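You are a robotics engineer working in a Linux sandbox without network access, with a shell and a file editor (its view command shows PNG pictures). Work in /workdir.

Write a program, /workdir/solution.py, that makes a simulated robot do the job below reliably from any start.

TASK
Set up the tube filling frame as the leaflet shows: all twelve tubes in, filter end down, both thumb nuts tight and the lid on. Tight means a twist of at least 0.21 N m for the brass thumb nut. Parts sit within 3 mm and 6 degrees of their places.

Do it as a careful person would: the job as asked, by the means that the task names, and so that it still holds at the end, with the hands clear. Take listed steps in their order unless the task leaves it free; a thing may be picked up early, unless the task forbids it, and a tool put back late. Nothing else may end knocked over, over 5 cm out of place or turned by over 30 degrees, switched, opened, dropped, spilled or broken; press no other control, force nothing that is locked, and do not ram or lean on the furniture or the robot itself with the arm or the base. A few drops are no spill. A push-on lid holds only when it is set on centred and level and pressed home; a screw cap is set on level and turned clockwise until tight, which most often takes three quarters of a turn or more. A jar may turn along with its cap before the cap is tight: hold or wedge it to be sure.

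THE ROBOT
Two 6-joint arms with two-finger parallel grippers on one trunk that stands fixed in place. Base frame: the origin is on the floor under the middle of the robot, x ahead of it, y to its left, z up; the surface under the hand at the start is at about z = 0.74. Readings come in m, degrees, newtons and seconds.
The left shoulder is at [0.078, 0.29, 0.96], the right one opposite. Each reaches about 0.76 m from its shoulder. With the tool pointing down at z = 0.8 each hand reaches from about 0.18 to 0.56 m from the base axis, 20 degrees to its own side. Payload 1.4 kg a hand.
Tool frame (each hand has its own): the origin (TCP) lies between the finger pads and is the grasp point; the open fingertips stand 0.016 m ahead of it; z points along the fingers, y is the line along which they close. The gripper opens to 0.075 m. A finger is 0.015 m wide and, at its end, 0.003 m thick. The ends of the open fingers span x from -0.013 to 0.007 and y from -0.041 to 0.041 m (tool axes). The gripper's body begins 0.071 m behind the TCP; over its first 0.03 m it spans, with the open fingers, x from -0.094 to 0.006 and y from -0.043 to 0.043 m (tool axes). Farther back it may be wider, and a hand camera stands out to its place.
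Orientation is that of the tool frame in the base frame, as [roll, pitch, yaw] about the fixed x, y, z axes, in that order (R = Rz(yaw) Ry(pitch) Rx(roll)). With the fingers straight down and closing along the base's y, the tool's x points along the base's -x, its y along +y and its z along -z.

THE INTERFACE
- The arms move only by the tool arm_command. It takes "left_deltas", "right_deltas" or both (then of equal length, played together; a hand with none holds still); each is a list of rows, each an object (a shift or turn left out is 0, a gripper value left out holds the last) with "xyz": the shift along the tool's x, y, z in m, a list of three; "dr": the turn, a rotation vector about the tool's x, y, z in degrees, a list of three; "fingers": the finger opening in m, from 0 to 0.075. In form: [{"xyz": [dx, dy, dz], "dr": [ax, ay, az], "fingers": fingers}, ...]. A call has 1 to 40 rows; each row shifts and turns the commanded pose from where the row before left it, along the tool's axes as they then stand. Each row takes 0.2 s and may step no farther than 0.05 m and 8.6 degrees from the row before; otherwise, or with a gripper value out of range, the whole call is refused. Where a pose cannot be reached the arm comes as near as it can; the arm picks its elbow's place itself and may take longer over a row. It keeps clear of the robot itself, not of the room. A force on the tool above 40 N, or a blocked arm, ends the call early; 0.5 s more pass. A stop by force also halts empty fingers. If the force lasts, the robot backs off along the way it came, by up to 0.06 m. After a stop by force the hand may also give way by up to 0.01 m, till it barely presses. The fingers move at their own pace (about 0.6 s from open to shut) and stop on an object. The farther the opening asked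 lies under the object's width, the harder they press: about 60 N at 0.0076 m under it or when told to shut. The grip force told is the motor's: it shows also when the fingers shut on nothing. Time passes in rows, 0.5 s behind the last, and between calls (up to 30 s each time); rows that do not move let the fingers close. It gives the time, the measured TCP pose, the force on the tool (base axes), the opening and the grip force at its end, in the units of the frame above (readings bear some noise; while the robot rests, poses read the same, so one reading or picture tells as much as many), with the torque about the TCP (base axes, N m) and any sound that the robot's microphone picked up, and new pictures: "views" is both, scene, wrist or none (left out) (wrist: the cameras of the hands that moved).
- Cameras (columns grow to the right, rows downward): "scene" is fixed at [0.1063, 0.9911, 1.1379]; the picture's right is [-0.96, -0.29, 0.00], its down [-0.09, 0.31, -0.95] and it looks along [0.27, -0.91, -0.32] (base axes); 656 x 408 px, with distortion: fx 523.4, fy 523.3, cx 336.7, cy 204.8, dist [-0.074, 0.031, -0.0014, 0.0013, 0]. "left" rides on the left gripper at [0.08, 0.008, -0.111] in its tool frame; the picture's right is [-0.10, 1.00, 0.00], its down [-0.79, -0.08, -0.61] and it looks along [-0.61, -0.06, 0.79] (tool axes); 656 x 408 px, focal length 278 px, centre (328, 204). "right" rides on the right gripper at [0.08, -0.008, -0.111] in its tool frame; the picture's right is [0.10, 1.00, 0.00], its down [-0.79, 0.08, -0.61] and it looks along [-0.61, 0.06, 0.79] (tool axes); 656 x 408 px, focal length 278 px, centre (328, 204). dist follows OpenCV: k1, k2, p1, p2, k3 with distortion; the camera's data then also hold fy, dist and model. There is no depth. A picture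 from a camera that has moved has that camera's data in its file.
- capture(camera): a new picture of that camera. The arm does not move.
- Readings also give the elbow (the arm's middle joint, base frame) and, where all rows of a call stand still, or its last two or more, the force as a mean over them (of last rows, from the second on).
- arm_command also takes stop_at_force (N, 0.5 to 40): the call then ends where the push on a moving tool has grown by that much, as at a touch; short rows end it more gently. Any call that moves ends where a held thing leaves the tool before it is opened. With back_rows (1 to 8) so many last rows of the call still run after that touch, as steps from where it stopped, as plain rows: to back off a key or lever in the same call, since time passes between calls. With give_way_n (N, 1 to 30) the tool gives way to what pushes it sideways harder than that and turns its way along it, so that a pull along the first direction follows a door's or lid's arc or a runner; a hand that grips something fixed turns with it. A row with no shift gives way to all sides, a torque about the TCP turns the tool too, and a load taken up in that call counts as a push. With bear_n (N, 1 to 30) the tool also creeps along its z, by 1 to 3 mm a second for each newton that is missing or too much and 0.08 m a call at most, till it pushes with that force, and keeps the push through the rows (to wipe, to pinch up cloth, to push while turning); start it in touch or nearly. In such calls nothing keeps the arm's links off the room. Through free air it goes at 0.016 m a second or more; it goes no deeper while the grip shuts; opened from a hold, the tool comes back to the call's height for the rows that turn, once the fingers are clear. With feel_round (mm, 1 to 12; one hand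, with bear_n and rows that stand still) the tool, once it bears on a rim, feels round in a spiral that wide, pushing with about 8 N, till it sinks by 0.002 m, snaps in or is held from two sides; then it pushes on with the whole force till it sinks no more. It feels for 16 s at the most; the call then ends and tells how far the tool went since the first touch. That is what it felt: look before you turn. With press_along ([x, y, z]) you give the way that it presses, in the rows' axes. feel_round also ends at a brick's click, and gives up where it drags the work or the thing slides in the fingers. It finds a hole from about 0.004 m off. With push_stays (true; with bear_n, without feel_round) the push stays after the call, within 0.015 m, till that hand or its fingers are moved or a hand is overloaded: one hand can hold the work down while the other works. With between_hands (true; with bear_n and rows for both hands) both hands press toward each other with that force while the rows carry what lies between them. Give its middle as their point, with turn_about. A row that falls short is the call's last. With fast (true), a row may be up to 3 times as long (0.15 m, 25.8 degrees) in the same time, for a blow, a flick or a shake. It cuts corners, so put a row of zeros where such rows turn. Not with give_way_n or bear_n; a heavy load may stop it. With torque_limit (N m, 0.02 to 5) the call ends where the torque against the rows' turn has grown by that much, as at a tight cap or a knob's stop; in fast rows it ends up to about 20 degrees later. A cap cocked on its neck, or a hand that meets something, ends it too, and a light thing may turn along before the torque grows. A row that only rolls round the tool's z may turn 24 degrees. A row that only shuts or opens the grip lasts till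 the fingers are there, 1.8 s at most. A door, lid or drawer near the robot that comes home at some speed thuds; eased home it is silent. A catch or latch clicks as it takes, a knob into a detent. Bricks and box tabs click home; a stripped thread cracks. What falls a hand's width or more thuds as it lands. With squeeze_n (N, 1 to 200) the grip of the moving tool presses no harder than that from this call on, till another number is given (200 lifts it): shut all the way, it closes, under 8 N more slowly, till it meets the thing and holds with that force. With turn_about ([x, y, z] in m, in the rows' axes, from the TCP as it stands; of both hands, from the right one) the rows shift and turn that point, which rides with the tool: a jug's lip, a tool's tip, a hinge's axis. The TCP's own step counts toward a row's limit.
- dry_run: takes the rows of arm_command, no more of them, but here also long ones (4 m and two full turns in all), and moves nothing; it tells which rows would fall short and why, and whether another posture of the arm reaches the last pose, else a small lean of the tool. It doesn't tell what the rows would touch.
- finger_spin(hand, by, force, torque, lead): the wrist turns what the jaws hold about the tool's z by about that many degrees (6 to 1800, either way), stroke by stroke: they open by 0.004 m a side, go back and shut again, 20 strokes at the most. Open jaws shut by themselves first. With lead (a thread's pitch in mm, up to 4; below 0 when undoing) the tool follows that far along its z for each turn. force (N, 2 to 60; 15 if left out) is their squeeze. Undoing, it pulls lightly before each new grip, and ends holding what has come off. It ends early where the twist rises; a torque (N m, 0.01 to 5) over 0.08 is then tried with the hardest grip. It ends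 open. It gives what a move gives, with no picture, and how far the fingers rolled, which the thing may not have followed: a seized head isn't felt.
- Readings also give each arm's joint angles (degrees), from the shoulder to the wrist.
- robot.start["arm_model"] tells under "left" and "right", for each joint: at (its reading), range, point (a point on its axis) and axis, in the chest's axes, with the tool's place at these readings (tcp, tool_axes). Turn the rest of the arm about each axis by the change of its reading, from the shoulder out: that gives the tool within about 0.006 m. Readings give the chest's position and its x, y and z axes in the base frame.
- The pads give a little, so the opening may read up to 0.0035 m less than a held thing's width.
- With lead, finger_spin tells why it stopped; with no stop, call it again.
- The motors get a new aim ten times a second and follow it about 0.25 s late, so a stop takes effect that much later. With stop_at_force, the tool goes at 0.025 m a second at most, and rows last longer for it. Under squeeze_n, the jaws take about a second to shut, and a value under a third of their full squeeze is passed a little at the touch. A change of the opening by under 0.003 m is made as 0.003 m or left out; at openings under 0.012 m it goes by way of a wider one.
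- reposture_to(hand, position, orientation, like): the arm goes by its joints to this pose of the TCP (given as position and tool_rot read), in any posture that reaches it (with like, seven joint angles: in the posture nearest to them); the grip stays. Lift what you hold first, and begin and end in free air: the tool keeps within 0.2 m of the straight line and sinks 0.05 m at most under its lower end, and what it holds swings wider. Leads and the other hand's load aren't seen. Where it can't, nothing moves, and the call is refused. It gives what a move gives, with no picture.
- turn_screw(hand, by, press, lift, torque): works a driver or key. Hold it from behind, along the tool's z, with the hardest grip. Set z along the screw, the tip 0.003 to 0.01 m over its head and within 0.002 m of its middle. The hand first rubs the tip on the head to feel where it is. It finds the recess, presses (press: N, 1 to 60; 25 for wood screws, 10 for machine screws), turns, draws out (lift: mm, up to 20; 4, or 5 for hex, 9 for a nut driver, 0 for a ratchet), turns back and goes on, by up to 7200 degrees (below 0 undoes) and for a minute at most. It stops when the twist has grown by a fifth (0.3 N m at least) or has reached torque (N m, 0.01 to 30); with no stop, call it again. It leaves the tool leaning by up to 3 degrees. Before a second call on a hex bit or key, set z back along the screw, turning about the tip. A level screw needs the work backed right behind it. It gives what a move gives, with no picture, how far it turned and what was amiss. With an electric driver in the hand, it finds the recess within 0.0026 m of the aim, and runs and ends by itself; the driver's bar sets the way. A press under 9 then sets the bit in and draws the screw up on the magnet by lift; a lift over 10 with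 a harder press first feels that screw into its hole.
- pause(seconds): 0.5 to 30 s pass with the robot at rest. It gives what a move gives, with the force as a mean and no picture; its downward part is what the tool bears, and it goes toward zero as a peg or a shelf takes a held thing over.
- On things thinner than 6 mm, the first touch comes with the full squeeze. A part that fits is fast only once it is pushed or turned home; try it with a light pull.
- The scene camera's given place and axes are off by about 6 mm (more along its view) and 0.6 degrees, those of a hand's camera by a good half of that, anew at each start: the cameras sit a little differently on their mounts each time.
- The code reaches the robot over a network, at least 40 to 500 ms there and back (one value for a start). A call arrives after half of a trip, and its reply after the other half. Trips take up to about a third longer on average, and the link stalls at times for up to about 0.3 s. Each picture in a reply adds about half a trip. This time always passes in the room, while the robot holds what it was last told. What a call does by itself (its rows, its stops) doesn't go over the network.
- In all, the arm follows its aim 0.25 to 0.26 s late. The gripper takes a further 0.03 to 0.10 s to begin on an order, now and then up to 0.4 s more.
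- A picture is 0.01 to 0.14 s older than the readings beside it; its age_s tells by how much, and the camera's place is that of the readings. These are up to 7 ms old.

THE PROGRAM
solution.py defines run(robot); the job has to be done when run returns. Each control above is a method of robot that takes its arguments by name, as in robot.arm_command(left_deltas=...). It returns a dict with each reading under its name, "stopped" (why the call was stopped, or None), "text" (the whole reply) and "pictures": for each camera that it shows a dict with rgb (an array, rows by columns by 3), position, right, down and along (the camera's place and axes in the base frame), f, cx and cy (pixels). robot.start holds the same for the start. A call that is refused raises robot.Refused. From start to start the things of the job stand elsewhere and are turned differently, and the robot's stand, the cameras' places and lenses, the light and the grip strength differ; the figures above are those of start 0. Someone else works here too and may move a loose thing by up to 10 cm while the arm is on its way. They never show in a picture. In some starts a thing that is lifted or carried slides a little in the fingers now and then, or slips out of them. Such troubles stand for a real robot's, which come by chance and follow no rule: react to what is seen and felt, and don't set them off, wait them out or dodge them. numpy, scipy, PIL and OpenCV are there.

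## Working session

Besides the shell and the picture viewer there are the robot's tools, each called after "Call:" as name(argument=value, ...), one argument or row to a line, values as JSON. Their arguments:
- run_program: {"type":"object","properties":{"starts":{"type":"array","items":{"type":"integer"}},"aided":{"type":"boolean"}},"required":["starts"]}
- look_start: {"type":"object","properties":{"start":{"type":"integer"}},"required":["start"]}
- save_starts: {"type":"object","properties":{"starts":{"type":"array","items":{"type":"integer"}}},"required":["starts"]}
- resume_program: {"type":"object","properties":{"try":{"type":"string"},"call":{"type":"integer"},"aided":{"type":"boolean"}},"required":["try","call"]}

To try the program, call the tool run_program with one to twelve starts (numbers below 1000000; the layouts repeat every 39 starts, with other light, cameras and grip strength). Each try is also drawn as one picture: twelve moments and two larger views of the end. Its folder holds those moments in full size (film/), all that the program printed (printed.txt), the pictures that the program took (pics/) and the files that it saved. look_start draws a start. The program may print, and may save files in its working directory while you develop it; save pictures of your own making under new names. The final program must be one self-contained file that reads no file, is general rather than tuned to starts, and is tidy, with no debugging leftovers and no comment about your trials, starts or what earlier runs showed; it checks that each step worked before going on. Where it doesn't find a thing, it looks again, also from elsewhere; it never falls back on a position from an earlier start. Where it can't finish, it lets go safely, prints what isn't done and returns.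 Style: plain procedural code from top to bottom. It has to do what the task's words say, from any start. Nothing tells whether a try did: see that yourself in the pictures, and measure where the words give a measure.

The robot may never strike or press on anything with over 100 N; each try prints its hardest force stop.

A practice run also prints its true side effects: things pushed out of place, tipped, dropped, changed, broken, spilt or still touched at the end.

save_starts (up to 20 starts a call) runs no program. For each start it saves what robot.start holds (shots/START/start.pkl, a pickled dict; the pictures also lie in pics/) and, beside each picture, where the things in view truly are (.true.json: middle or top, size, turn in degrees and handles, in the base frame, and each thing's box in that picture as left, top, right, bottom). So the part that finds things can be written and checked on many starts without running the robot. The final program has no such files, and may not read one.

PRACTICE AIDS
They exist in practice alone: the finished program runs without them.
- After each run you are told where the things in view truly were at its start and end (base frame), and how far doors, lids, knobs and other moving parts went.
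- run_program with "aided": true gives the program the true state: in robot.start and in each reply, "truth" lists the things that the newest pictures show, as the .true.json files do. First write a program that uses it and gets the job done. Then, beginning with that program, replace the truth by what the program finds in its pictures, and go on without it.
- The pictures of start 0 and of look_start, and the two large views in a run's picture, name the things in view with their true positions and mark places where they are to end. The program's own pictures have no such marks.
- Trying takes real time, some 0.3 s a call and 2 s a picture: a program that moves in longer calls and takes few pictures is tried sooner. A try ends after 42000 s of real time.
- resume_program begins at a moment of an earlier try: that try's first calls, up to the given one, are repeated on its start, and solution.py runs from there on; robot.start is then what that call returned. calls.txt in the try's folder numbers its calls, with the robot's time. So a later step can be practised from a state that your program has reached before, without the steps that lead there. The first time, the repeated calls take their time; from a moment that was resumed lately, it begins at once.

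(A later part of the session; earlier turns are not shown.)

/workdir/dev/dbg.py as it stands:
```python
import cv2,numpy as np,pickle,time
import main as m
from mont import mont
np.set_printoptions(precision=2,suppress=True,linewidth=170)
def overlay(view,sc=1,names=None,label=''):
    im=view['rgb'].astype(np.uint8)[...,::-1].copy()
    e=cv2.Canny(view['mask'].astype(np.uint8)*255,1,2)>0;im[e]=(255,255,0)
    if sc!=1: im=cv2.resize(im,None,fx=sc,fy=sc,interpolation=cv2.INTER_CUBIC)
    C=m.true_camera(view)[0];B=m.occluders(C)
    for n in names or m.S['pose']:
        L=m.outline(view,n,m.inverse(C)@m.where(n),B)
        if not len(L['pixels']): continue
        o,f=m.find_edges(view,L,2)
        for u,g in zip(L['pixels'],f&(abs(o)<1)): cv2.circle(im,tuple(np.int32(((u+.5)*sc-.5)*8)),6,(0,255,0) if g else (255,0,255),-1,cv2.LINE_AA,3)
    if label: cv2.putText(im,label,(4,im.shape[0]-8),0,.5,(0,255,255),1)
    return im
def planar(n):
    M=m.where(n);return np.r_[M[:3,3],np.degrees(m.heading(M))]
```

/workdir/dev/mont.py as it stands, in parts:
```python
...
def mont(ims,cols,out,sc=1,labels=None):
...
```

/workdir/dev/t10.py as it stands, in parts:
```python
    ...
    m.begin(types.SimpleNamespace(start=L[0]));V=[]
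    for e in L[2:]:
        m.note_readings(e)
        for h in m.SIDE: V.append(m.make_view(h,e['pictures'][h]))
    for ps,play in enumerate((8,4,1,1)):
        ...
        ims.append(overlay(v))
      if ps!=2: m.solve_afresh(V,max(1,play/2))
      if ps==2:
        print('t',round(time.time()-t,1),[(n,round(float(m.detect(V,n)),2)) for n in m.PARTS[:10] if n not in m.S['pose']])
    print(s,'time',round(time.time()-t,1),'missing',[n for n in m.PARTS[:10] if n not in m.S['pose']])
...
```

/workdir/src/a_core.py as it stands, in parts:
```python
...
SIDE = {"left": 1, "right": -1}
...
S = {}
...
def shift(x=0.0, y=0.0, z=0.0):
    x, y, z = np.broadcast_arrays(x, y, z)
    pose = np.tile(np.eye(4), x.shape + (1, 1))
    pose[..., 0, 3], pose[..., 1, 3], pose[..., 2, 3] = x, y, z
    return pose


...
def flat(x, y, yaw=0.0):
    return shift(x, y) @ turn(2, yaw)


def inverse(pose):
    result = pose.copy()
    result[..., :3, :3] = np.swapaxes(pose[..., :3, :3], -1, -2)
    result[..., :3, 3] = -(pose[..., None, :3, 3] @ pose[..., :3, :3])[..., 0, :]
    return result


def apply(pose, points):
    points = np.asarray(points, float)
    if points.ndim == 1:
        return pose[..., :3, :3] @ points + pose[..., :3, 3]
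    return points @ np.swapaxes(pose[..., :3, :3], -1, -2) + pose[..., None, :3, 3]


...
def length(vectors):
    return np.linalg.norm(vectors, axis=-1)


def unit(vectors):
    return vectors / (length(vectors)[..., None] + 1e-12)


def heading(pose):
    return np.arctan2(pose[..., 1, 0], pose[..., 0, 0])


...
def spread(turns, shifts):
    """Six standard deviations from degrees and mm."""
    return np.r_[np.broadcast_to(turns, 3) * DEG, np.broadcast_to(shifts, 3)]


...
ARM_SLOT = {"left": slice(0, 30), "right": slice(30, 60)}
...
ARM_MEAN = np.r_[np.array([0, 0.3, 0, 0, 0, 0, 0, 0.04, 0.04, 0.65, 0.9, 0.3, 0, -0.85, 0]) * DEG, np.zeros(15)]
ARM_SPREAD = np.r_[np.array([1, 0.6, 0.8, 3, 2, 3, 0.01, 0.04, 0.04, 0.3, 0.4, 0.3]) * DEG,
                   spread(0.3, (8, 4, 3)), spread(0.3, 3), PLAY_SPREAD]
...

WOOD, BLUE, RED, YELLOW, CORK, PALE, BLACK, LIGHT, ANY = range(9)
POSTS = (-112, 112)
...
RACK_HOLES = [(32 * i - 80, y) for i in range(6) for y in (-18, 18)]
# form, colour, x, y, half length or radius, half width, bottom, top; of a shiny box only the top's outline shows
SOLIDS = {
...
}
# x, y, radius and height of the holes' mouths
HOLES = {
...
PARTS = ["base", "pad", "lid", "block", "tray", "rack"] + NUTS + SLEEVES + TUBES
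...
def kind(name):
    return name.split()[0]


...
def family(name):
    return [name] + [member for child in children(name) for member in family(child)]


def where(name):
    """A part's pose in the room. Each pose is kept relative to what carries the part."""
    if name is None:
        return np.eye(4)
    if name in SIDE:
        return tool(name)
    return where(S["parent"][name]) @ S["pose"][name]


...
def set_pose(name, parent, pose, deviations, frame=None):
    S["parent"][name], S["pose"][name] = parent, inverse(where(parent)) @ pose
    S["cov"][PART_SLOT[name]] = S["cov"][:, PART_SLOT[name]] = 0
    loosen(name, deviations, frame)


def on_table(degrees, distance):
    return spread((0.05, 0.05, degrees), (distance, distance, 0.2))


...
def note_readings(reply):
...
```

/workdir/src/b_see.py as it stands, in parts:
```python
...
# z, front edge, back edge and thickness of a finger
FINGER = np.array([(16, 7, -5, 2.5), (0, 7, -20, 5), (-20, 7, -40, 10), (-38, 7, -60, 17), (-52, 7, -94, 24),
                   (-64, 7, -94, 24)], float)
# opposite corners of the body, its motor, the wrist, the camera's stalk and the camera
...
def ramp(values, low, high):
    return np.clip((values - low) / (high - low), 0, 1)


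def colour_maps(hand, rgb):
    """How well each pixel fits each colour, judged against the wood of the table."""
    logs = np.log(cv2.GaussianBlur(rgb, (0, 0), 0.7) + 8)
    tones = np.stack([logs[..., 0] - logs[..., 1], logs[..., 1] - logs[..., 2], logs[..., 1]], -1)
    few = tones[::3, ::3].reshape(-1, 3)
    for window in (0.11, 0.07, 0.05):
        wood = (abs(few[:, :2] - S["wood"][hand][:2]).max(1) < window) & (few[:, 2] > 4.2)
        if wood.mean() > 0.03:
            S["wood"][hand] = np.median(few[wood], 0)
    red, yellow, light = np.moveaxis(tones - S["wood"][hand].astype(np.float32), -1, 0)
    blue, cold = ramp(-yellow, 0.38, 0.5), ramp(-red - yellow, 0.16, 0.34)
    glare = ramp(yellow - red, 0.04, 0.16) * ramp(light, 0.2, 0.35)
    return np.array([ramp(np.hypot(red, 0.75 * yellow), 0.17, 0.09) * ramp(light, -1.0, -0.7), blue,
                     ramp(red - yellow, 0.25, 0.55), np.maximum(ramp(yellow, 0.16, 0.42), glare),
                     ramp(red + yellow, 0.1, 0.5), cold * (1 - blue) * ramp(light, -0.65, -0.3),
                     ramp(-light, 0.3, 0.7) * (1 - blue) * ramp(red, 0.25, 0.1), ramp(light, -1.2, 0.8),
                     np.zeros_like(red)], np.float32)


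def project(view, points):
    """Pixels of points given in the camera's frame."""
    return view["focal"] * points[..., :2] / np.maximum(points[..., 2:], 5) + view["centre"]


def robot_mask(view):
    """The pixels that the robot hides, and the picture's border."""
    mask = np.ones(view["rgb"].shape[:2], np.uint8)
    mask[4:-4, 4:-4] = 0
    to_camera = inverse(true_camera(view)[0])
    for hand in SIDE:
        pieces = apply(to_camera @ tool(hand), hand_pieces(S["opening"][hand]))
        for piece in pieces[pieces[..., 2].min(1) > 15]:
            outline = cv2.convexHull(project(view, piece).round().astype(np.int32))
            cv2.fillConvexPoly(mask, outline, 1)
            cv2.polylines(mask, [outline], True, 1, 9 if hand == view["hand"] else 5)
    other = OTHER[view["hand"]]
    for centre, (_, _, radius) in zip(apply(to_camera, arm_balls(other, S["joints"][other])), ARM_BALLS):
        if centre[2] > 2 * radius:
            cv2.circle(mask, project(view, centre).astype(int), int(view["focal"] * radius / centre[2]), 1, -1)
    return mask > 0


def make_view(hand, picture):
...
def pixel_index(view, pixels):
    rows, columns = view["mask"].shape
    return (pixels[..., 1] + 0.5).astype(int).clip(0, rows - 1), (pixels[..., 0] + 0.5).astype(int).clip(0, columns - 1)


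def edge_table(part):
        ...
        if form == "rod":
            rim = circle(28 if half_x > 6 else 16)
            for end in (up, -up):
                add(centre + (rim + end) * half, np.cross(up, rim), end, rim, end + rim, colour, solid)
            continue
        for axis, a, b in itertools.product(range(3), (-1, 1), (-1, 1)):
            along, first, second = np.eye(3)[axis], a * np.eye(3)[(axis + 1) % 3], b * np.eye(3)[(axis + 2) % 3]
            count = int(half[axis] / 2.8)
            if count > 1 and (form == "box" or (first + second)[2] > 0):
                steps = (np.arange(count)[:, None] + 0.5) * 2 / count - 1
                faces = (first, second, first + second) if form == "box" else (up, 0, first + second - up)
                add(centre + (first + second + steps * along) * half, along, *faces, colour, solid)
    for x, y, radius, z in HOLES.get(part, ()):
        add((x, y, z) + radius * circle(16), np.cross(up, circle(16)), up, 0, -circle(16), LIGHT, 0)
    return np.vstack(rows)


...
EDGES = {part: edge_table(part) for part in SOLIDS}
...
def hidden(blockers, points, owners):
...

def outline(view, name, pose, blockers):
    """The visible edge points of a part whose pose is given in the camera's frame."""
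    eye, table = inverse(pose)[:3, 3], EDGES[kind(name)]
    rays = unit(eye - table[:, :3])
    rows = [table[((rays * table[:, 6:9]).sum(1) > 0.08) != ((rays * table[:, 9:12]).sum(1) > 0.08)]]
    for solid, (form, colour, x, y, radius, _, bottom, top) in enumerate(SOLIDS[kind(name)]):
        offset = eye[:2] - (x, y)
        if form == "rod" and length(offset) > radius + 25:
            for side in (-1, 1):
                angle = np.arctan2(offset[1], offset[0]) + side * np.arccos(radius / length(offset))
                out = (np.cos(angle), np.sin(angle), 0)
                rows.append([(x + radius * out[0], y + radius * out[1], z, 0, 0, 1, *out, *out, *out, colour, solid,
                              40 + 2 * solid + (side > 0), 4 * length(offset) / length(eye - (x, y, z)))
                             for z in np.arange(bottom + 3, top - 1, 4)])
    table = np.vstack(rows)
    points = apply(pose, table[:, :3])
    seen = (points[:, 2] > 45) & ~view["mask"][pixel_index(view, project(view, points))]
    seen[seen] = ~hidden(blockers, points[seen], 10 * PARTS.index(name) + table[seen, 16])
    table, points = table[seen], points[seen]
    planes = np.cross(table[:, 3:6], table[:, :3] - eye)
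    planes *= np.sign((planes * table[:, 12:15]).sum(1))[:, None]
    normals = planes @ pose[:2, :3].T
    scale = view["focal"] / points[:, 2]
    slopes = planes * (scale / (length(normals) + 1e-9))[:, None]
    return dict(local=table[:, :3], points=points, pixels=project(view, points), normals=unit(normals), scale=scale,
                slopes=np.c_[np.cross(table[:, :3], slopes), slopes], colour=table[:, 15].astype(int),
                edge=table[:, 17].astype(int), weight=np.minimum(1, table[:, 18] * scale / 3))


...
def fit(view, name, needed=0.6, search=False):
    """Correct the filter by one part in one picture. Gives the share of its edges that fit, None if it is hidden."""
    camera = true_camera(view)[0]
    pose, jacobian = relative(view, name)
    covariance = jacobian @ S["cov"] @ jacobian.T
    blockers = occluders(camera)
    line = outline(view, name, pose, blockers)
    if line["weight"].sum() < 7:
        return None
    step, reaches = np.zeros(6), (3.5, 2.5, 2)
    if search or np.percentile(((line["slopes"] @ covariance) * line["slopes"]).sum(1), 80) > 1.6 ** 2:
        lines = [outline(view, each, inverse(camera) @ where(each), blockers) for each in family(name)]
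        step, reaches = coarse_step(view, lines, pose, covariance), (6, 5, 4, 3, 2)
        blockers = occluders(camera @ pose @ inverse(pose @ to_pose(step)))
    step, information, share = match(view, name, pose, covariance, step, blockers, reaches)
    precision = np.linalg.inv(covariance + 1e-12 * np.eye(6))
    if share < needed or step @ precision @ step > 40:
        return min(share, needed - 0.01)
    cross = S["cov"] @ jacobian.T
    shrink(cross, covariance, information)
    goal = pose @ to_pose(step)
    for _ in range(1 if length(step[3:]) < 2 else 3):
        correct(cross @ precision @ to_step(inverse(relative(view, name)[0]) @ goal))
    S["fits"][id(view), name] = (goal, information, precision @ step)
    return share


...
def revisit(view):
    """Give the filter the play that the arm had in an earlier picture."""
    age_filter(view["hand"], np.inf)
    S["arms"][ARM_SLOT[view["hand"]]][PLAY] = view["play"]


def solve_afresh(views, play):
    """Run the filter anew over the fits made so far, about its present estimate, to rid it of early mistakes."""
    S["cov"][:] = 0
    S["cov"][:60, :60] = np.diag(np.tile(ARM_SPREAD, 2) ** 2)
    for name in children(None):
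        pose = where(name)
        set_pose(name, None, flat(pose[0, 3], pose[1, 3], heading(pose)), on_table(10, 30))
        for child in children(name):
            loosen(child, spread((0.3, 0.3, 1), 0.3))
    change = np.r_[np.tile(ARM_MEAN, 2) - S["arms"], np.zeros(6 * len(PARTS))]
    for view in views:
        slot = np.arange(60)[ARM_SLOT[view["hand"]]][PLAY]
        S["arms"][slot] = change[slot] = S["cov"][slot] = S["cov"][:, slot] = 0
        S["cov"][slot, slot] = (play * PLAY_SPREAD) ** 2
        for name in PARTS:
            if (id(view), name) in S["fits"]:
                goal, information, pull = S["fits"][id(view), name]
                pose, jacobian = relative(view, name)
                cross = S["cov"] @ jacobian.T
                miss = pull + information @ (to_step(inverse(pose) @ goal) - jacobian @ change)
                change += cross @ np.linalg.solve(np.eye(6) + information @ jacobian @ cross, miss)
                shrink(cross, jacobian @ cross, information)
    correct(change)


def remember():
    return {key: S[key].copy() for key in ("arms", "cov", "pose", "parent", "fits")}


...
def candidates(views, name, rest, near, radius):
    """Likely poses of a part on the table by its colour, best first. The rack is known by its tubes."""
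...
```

View /workdir/v/m.png

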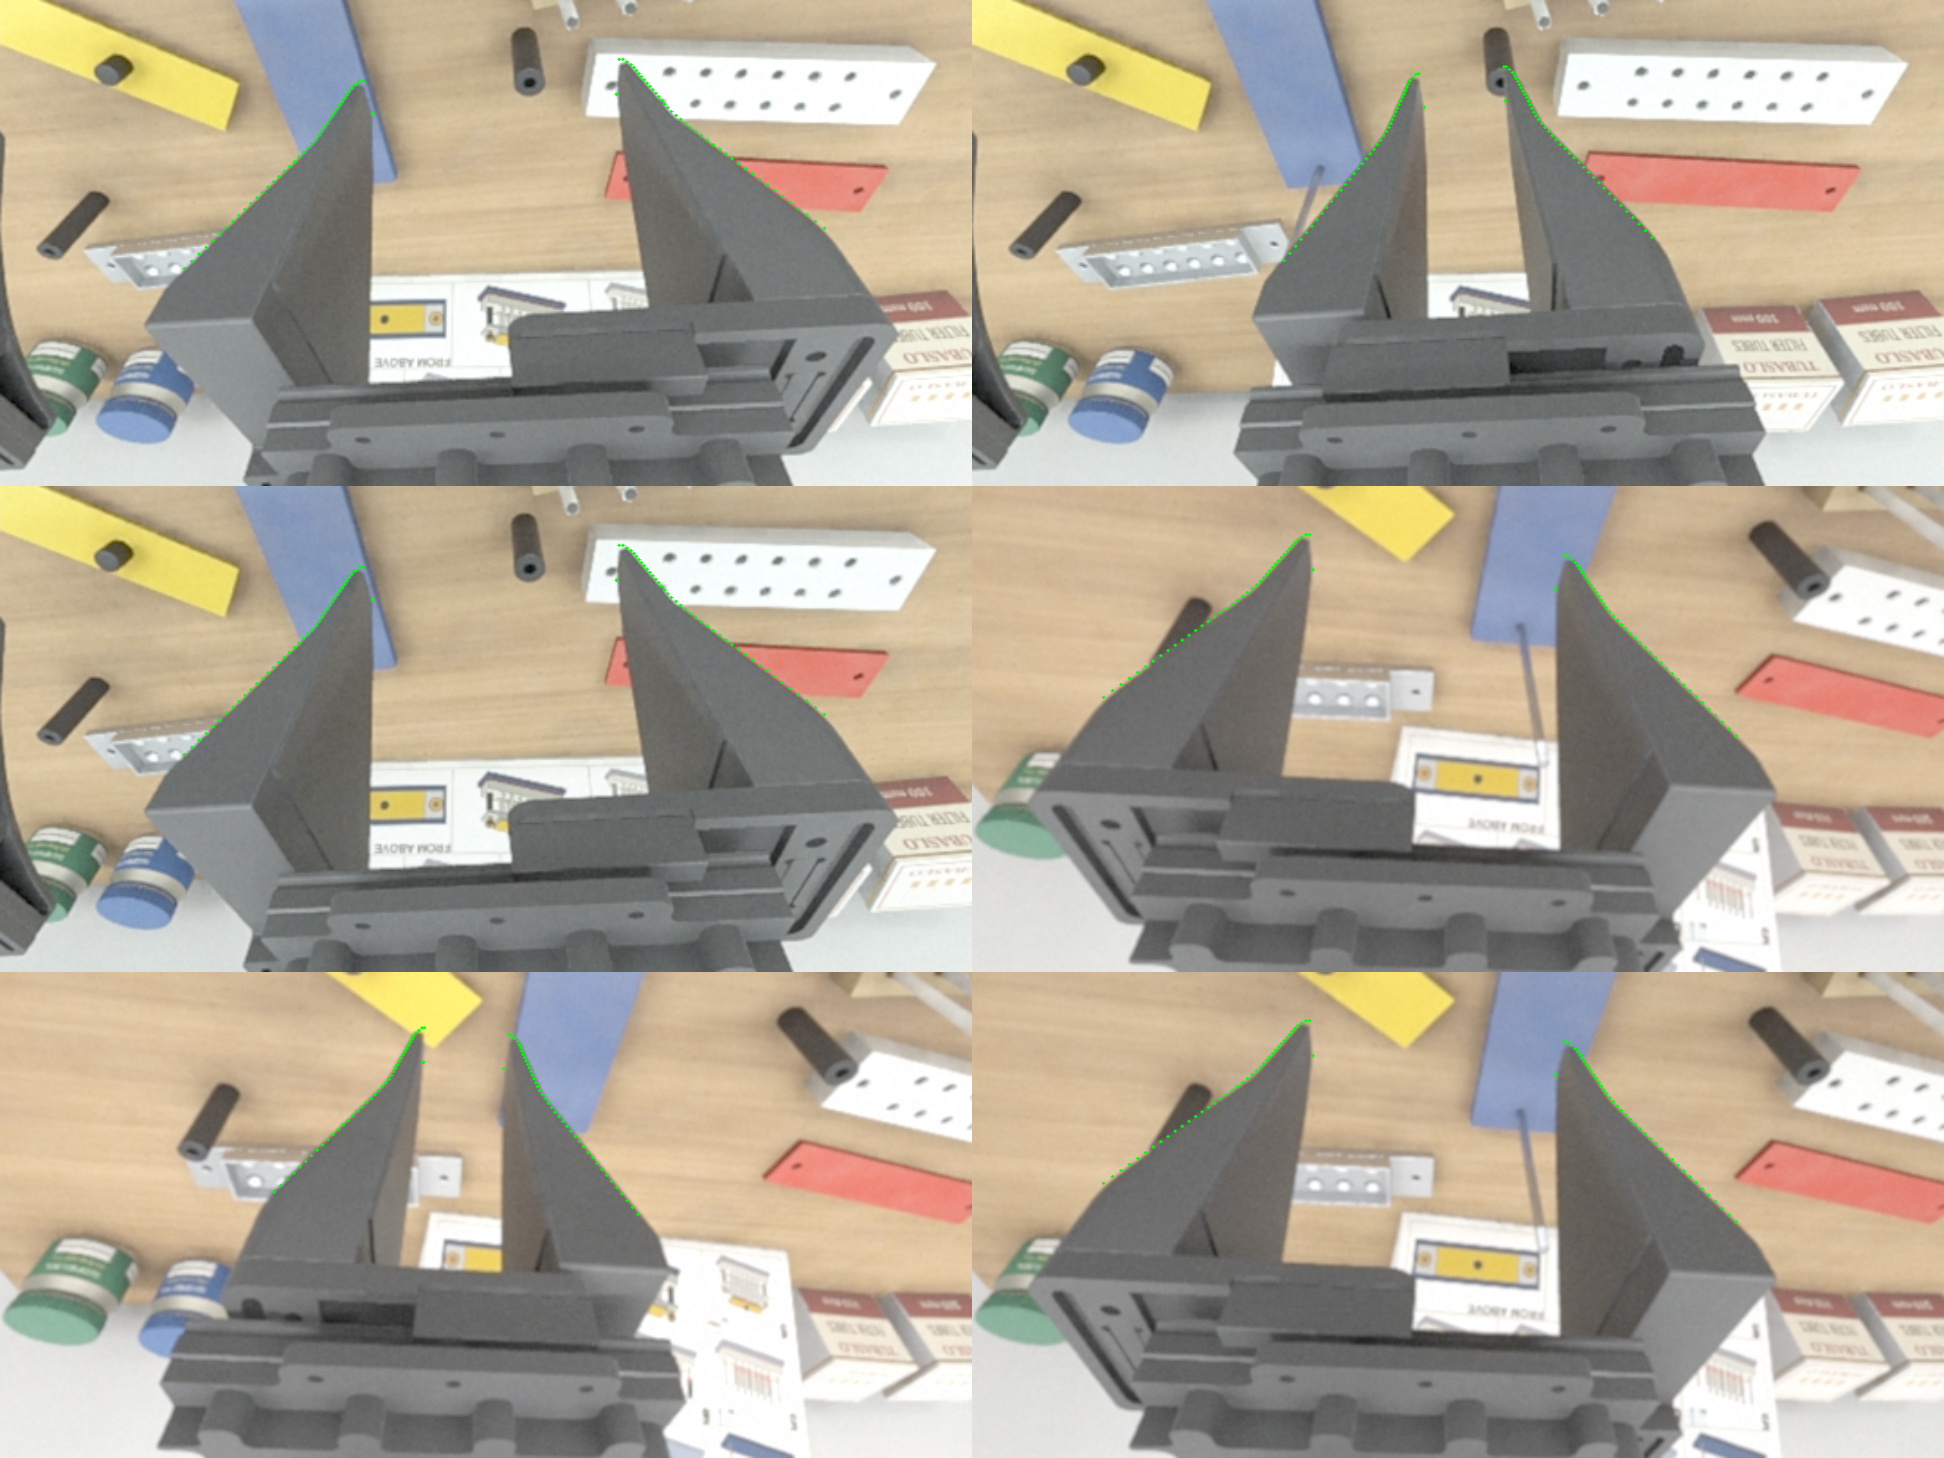

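```bash
cd /workdir/src && python3 - <<'E'
s=open('a_core.py').read()
s=s.replace('WOOD, BLUE, RED, YELLOW, CORK, PALE, BLACK, LIGHT, ANY = range(9)','WOOD, BLUE, RED, BRASS, YELLOW, CORK, PALE, BLACK, LIGHT, ANY = range(10)')
i=s.index('# form, colour');j=s.index('# x, y, radius and height')
s=s[:i]+'''# form, colour, x, y, half length or radius, half width, bottom and top; a plate shows only the outline of its top,
# and a rim only the long sides of that
SOLIDS = {
    "base": [("box", BLUE, 0, 0, 134.7, 39.4, 0.8, 14.5)] + [("rod", ANY, x, 0, 4, 4, 15, 149.6) for x in POSTS],
    "pad": [("box", RED, 0, 0, 128, 28, 0.5, 8)],
    "block": [("box", PALE, 0, 0, 128, 28, 0.6, 30)],
    "rack": [("box", ANY, 0, 0, 100, 37, 0, 29.5)],
    "tube": [("rod", PALE, 0, 0, 4, 4, 30, 100), ("rod", CORK, 0, 0, 4, 4, 0, 30)],
    "sleeve": [("rod", BLACK, 0, 0, 11, 11, 0.3, 71)],
    "tray": [("plate", PALE, 0, 0, 128, 28, 0, 9), ("rim", PALE, 0, 0, 88, 28, 9, 23.5)],
    "nut": [("rod", BRASS, 0, 0, 14.25, 14.25, 16, 27), ("rod", BRASS, 0, 0, 9, 9, 0, 16)],
    "lid": [("plate", YELLOW, 0, 0, 88, 28, 0, 10), ("rod", BLACK, 0, 0, 9.9, 9.9, 10, 29.3)],
}
'''+s[j:]
open('a_core.py','w').write(s)
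s=open('b_see.py').read()
s=s.replace('''FINGER = np.array([(16, 7, -5, 2.5), (0, 7, -20, 5), (-20, 7, -40, 10), (-38, 7, -60, 17), (-52, 7, -94, 24),
                   (-64, 7, -94, 24)], float)''','''FINGER = np.array([(16, 7, -5, 1.4), (-12, 8, -32, 5.9), (-20, 8, -40, 8.7), (-38, 8, -60, 16.2), (-52, 8, -94, 21.9),
                   (-64, 8, -94, 25)])''')
s=s.replace('''    return np.array([ramp(np.hypot(red, 0.75 * yellow), 0.17, 0.09) * ramp(light, -1.0, -0.7), blue,
                     ramp(red - yellow, 0.25, 0.55), np.maximum(ramp(yellow, 0.16, 0.42), glare),
''','''    brass = np.maximum(ramp(yellow, 0.16, 0.42), glare)
    return np.array([ramp(np.hypot(red, 0.75 * yellow), 0.17, 0.09) * ramp(light, -1.0, -0.7), blue,
                     ramp(red - yellow, 0.25, 0.55), brass, brass * ramp(light, -0.3, 0.05),
''')
s=s.replace('''            if count > 1 and (form == "box" or (first + second)[2] > 0):''','''            if count > 1 and (form == "box" or (first + second)[2] > 0) and (form != "rim" or axis == 0):''')
s=s.replace('9 if hand == view["hand"] else 5','7')
i=s.index('def outline(');j=s.index('    planes = np.cross(table')
s=s[:i]+'''def edge_rows(name, eye):
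    """The rows of the edge table that show from a point, and the flanks of round solids; for a hand, its fingers."""
    if name in SIDE:
        zs = np.arange(10.0, -50, -1.5)
        ys = S["opening"][name] / 2 + np.interp(-zs, -FINGER[:, 0], FINGER[:, 3])
        return np.array([(8, side * y, z, 0, side * rise, -1.5, *[0, side, 0] * 3, BLACK, 0, side * (9 - z // 20), 1.5)
                         for y, z, rise in zip(ys, zs, np.gradient(ys)) for side in (-1, 1)])
    table = EDGES[kind(name)]
    rays = unit(eye - table[:, :3])
    rows = [table[((rays * table[:, 6:9]).sum(1) > 0.08) != ((rays * table[:, 9:12]).sum(1) > 0.08)]]
    for solid, (form, colour, x, y, radius, _, bottom, top) in enumerate(SOLIDS[kind(name)]):
        offset = eye[:2] - (x, y)
        if form == "rod" and length(offset) > radius + 25:
            zs = np.arange(bottom + 3, top - 1, 4)
            for side in (-1, 1):
                angle = np.arctan2(offset[1], offset[0]) + side * np.arccos(radius / length(offset))
                out = (np.cos(angle), np.sin(angle), 0)
                row = np.tile((x + radius * out[0], y + radius * out[1], 0, 0, 0, 1, *out * 3, colour, solid,
                               40 + 2 * solid + (side > 0), 0), (len(zs), 1))
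                row[:, 2], row[:, 18] = zs, 4 * np.cos(np.arctan2(eye[2] - zs, length(offset)))
                rows.append(row)
    return np.vstack(rows)


def outline(view, name, pose, blockers):
    """The visible edge points of a part whose pose is given in the camera's frame."""
    eye = inverse(pose)[:3, 3]
    table = edge_rows(name, eye)
    points = apply(pose, table[:, :3])
    if name not in SIDE:
        seen = (points[:, 2] > 45) & ~view["mask"][pixel_index(view, project(view, points))]
        seen[seen] = ~hidden(blockers, points[seen], 10 * PARTS.index(name) + table[seen, 16])
        table, points = table[seen], points[seen]
'''+s[j:]
s=s.replace('''    if search or np.percentile(''','''    if name in SIDE:
        reaches = (18, 12, 7, 4, 2.5)
    elif search or np.percentile(''')
s=s.replace('''    S["cov"][:60, :60] = np.diag(np.tile(ARM_SPREAD, 2) ** 2)''','''    S["cov"][:60, :60] = prior["cov"][:60, :60]''')
s=s.replace('np.r_[np.tile(ARM_MEAN, 2) - S["arms"]','np.r_[prior["arms"] - S["arms"]')
s=s.replace('def solve_afresh(views, play):','def solve_afresh(views, prior, play):')
open('b_see.py','w').write(s)
E
cd ../dev && python3 - <<'E'
s=open('t10.py').read()
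s=s.replace("""    for e in L[2:]:
        m.note_readings(e)
""","""    for e in (L[0],L[2]):
        m.note_readings(e);print('fingers',[round(float(m.fit(m.make_view(h,e['pictures'][h]),h)),2) for h in m.SIDE],[m.S['arms'][m.ARM_SLOT[h]][21:24] for h in m.SIDE],end=' ')
    prior=m.remember();print()
    for e in L[2:]:
        m.note_readings(e)
""").replace("m.solve_afresh(V,","m.solve_afresh(V,prior,")
s=s.replace("""        print('t',round""","""        if len(sys.argv)==2:
            b=m.remember();m.set_pose('rack',None,m.flat(-2000,0),m.on_table(1,1))
            for tube,(x,y) in zip(m.TUBES,m.RACK_HOLES): m.set_pose(tube,'rack',m.where('rack')@m.shift(x,y,6),m.spread((.3,.3,1),.3))
            cs=m.candidates(V,'rack',np.eye(4),(520,50),720);print([(c[:2,3],np.degrees(m.heading(c))) for c in cs])
            if cs:
                m.set_pose('rack',None,cs[0],m.on_table(3,6));I=[]
                for v in V:
                    m.revisit(v);print([m.fit(v,n) for n in m.family('rack')]);I.append(overlay(v))
                mont(I,3,'/workdir/v/m.png')
            m.S.update(b)
        print('t',round""")
open('t10.py','w').write(s)
E
python3 t10.py 43 53 70 75 68 65 41 44;  python3 t10.py 41 | grep -v ':' | sed 's/np.float64//g; s/\([0-9]\.[0-9][0-9]\)[0-9]*/\1/g'
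```

```text
fingers [1.0, 1.0] [array([-2.33, -4.18, -5.61]), array([ 0.81, -1.13,  3.21])] fingers [1.0, 0.9] [array([-2.05, -4.11, -5.65]), array([ 0.69, -1.21,  4.32])] 
t 2.5 [('tray', 0.87), ('rack', 0.0), ('nut 1', 0.93), ('nut 2', 0.89), ('sleeve 1', 0.99), ('sleeve 2', 0.97)]
43 time 7.6 missing ['rack']
left [ 0.25  0.48  0.02  2.16 -2.56  5.68  0.    0.04  0.04  0.77  0.93  0.3 ] [-0.04 -0.93  0.02] [ 4.94 -0.85 -0.65] [ 0.   -0.34 -0.12] [-1.86 -4.57 -6.01]
right [ 0.97 -0.07 -0.2  -3.03 -0.05  1.    0.    0.03  0.04  0.72  0.91  0.3 ] [-0.05 -0.91  0.09] [-4.94  1.33 -1.79] [0.38 0.28 0.33] [ 0.57 -1.4   4.13]
fingers [0.89, 0.84] [array([1.85, 0.48, 3.6 ]), array([ 1.74, -1.76, -1.8 ])] fingers [0.99, 1.0] [array([2.01, 0.52, 4.44]), array([ 1.66, -1.69, -0.97])] 
t 2.4 [('tray', 0.86), ('rack', 0.83), ('nut 1', 0.89), ('nut 2', 0.9), ('sleeve 1', 0.99), ('sleeve 2', 0.99)]
53 time 7.7 missing []
left [-0.58  0.26  0.29  3.78 -2.28  3.76  0.    0.03  0.05  0.85  0.93  0.3 ] [ 0.28 -0.81 -0.05] [-0.69 -1.53 -2.79] [ 0.22 -0.09 -0.06] [2.17 0.2  3.95]
right [ 0.14  0.29  0.47  3.35 -0.42 -0.87  0.    0.02  0.05  0.83  0.91  0.3 ] [-0.01 -1.01  0.01] [ 0.87  1.22 -2.64] [ 0.5   0.08 -0.13] [ 1.53 -1.94 -1.25]
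fingers [0.86, 0.97] [array([-0.56, -1.26,  5.65]), array([-2.43, -0.25,  4.41])] fingers [1.0, 0.95] [array([-0.97, -1.29,  6.57]), array([-2.78, -0.31,  5.02])] 
t 2.4 [('tray', 0.91), ('rack', 0.72), ('nut 1', 0.91), ('nut 2', 0.83), ('sleeve 1', 0.97), ('sleeve 2', 0.96)]
70 time 7.4 missing []
left [0.84 0.43 0.41 3.67 1.21 1.41 0.   0.04 0.05 0.78 0.94 0.3 ] [-0.05 -1.04  0.08] [ 9.35  1.82 -2.2 ] [0.13 0.27 0.28] [-0.92 -1.65  6.17]
right [ 0.57  0.02 -0.03 -2.27 -0.68 -0.22  0.    0.03  0.04  0.7   0.9   0.3 ] [ 0.07 -0.96  0.05] [-9.73 -1.93 -1.17] [-0.13  0.11 -0.05] [-2.92 -0.7   4.63]
fingers [0.89, 1.0] [array([-0.24,  1.64,  1.95]), array([0.65, 1.87, 6.81])] fingers [0.99, 1.0] [array([-0.11,  1.49,  3.63]), array([0.3 , 1.67, 8.31])] 
t 2.5 [('tray', 0.94), ('rack', 0.8), ('nut 1', 0.94), ('nut 2', 0.9), ('sleeve 1', 0.99), ('sleeve 2', 0.98)]
75 time 7.7 missing []
left [-0.11  0.45 -0.23 -1.93 -0.89 -0.31  0.    0.03  0.03  0.69  0.93  0.3 ] [-0.03 -0.96 -0.01] [-4.63  1.98 -0.05] [ 0.79 -0.06  0.15] [0.04 1.48 3.58]
right [-0.61  0.31  0.23 -0.57 -2.67  0.07  0.    0.03  0.04  0.62  0.92  0.3 ] [-0.11 -1.14 -0.06] [ 4.41 -1.99 -0.68] [ 0.61  0.14 -0.17] [0.19 1.52 8.09]
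fingers [1.0, 0.96] [array([-0.35, -2.53, -8.15]), array([ 1.25, -0.6 , -6.21])] fingers [0.99, 0.99] [array([-0.58, -2.42, -8.02]), array([ 1.28, -0.46, -6.02])] 
t 2.4 [('tray', 0.98), ('rack', 0.89), ('nut 1', 0.89), ('nut 2', 0.89), ('sleeve 1', 0.98), ('sleeve 2', 0.99)]
68 time 7.1 missing []
left [-1.22  0.46 -0.42 -2.51 -2.29 -2.99  0.    0.05  0.03  0.72  0.92  0.3 ] [-0.09 -1.09 -0.11] [-10.89   3.1    0.5 ] [0.51 0.08 0.01] [-0.56 -2.58 -8.11]
right [-0.5   0.27  0.26  3.58 -0.71  3.01  0.    0.03  0.04  0.83  0.91  0.3 ] [-0.04 -0.96 -0.05] [11.34 -3.06 -2.36] [0.38 0.12 0.22] [ 1.34 -0.53 -5.98]
fingers [0.95, 0.99] [array([-0.52, -1.44,  5.42]), array([-0.1 , -4.05,  1.39])] fingers [1.0, 1.0] [array([ 0.05, -1.6 ,  6.76]), array([ 0.25, -3.97,  1.68])] 
t 2.2 [('tray', 0.9), ('rack', 0.79), ('nut 1', 0.91), ('nut 2', 0.92), ('sleeve 1', 0.98), ('sleeve 2', 0.98)]
65 time 7.6 missing []
left [-0.25  0.51 -0.36 -3.68  0.4   0.27  0.    0.03  0.03  0.64  0.93  0.3 ] [ 0.04 -1.07 -0.02] [-2.16  0.16 -0.43] [ 0.52 -0.18  0.26] [ 0.16 -1.85  6.36]
right [ 0.02  0.33  0.07 -1.59  1.74  0.28  0.    0.04  0.04  0.66  0.91  0.3 ] [ 0.11 -1.28  0.  ] [ 3.65  0.36 -0.4 ] [ 0.14 -0.08  0.16] [ 0.22 -4.31  1.39]
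fingers [1.0, 0.9] [array([ 0.33, -0.78, -1.49]), array([ 0.39,  0.05, -0.55])] fingers [0.99, 1.0] [array([-0.05, -0.69, -1.13]), array([ 0.71,  0.18, -0.01])] 
t 2.5 [('tray', 0.95), ('rack', 0.0), ('nut 1', 0.87), ('nut 2', 0.74), ('sleeve 1', 1.0), ('sleeve 2', 0.97)]
41 time 8.9 missing ['rack']
left [ 0.71  0.53  0.35  1.73  2.2  -6.6   0.    0.03  0.04  0.79  0.93  0.3 ] [ 0.19 -1.12  0.07] [ 4.49  5.03 -0.85] [ 0.28  0.19 -0.09] [-0.15 -0.95 -1.41]
right [ 0.27  0.1   0.22 -1.4   0.51  0.74  0.    0.04  0.04  0.66  0.91  0.3 ] [-0.15 -1.15  0.03] [-7.23 -4.9  -0.24] [0.4  0.   0.24] [ 0.66 -0.03 -0.26]
fingers [0.84, 0.95] [array([-0.45,  3.27, -0.43]), array([-2.09, -3.45,  6.12])] fingers [0.99, 1.0] [array([-0.76,  3.39, -0.16]), array([-2.37, -3.5 ,  6.86])] 
t 2.1 [('tray', 0.95), ('rack', 0.87), ('nut 1', 0.89), ('nut 2', 0.81), ('sleeve 1', 1.0), ('sleeve 2', 0.99)]
44 time 7.9 missing []
left [-0.35  0.46 -0.04 -0.31  1.44  0.61  0.    0.05  0.04  0.69  0.92  0.3 ] [ 0.1  -1.13 -0.03] [-4.11  0.25  0.41] [0.35 0.15 0.02] [-0.75  3.21 -0.35]
right [-0.33 -0.17  0.52  3.06  1.36 -2.89  0.    0.06  0.05  0.8   0.9   0.3 ] [ 0.19 -0.83 -0.03] [ 4.33 -0.17 -1.87] [0.13 0.08 0.04] [-2.42 -3.75  6.61]
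fingers [1.0, 0.9] [array([ 0.33, -0.78, -1.49]), array([ 0.39,  0.05, -0.55])] fingers [0.99, 1.0] [array([-0.05, -0.69, -1.13]), array([ 0.71,  0.18, -0.01])] 
5 right  
[(array([661.1, 116.9]), (-97.08)), (array([688.93, 306.44]), (-94.19)), (array([695.99, 110.94]), (81.63))]
[(0.28), (0.17), (0.14), (0.11), (0.10), (0.17), (0.18), (0.18), (0.16), (0.0), None, None, None]
[(0.36), (0.13), (0.05), (0.12), None, (0.15), None, (0.20), None, (0.25), 0.0, (0.13), None]
[(0.34), (0.17), (0.18), (0.12), (0.0), None, None, None, None, None, None, None, None]
[None, None, None, None, None, None, None, None, None, None, None, None, None]
[(0.35), (0.15), (0.13), (0.23), (0.18), (0.21), None, None, None, None, None, (0.17), None]
[None, None, None, None, None, None, None, None, None, None, None, None, None]
[(0.37), None, None, None, None, None, None, None, None, None, None, None, None]
[(0.47), (0.27), (0.09), (0.20), (0.09), (0.19), (0.06), (0.16), (0.18), (0.13), (0.10), (0.15), (0.08)]
t 4.5 [('tray', 0.95), ('rack', 0.0), ('nut 1', 0.87), ('nut 2', 0.74), ('sleeve 1', 1.0), ('sleeve 2', 0.97)]
41 time 11.0 missing ['rack']
left [ 0.71  0.53  0.35  1.73  2.2  -6.6   0.    0.03  0.04  0.79  0.93  0.3 ] [ 0.19 -1.12  0.07] [ 4.49  5.03 -0.85] [ 0.28  0.19 -0.09] [-0.15 -0.95 -1.41]
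right [ 0.27  0.1   0.22 -1.4   0.51  0.74  0.    0.04  0.04  0.66  0.91  0.3 ] [-0.15 -1.15  0.03] [-7.23 -4.9  -0.24] [0.4  0.   0.24] [ 0.66 -0.03 -0.26]
```

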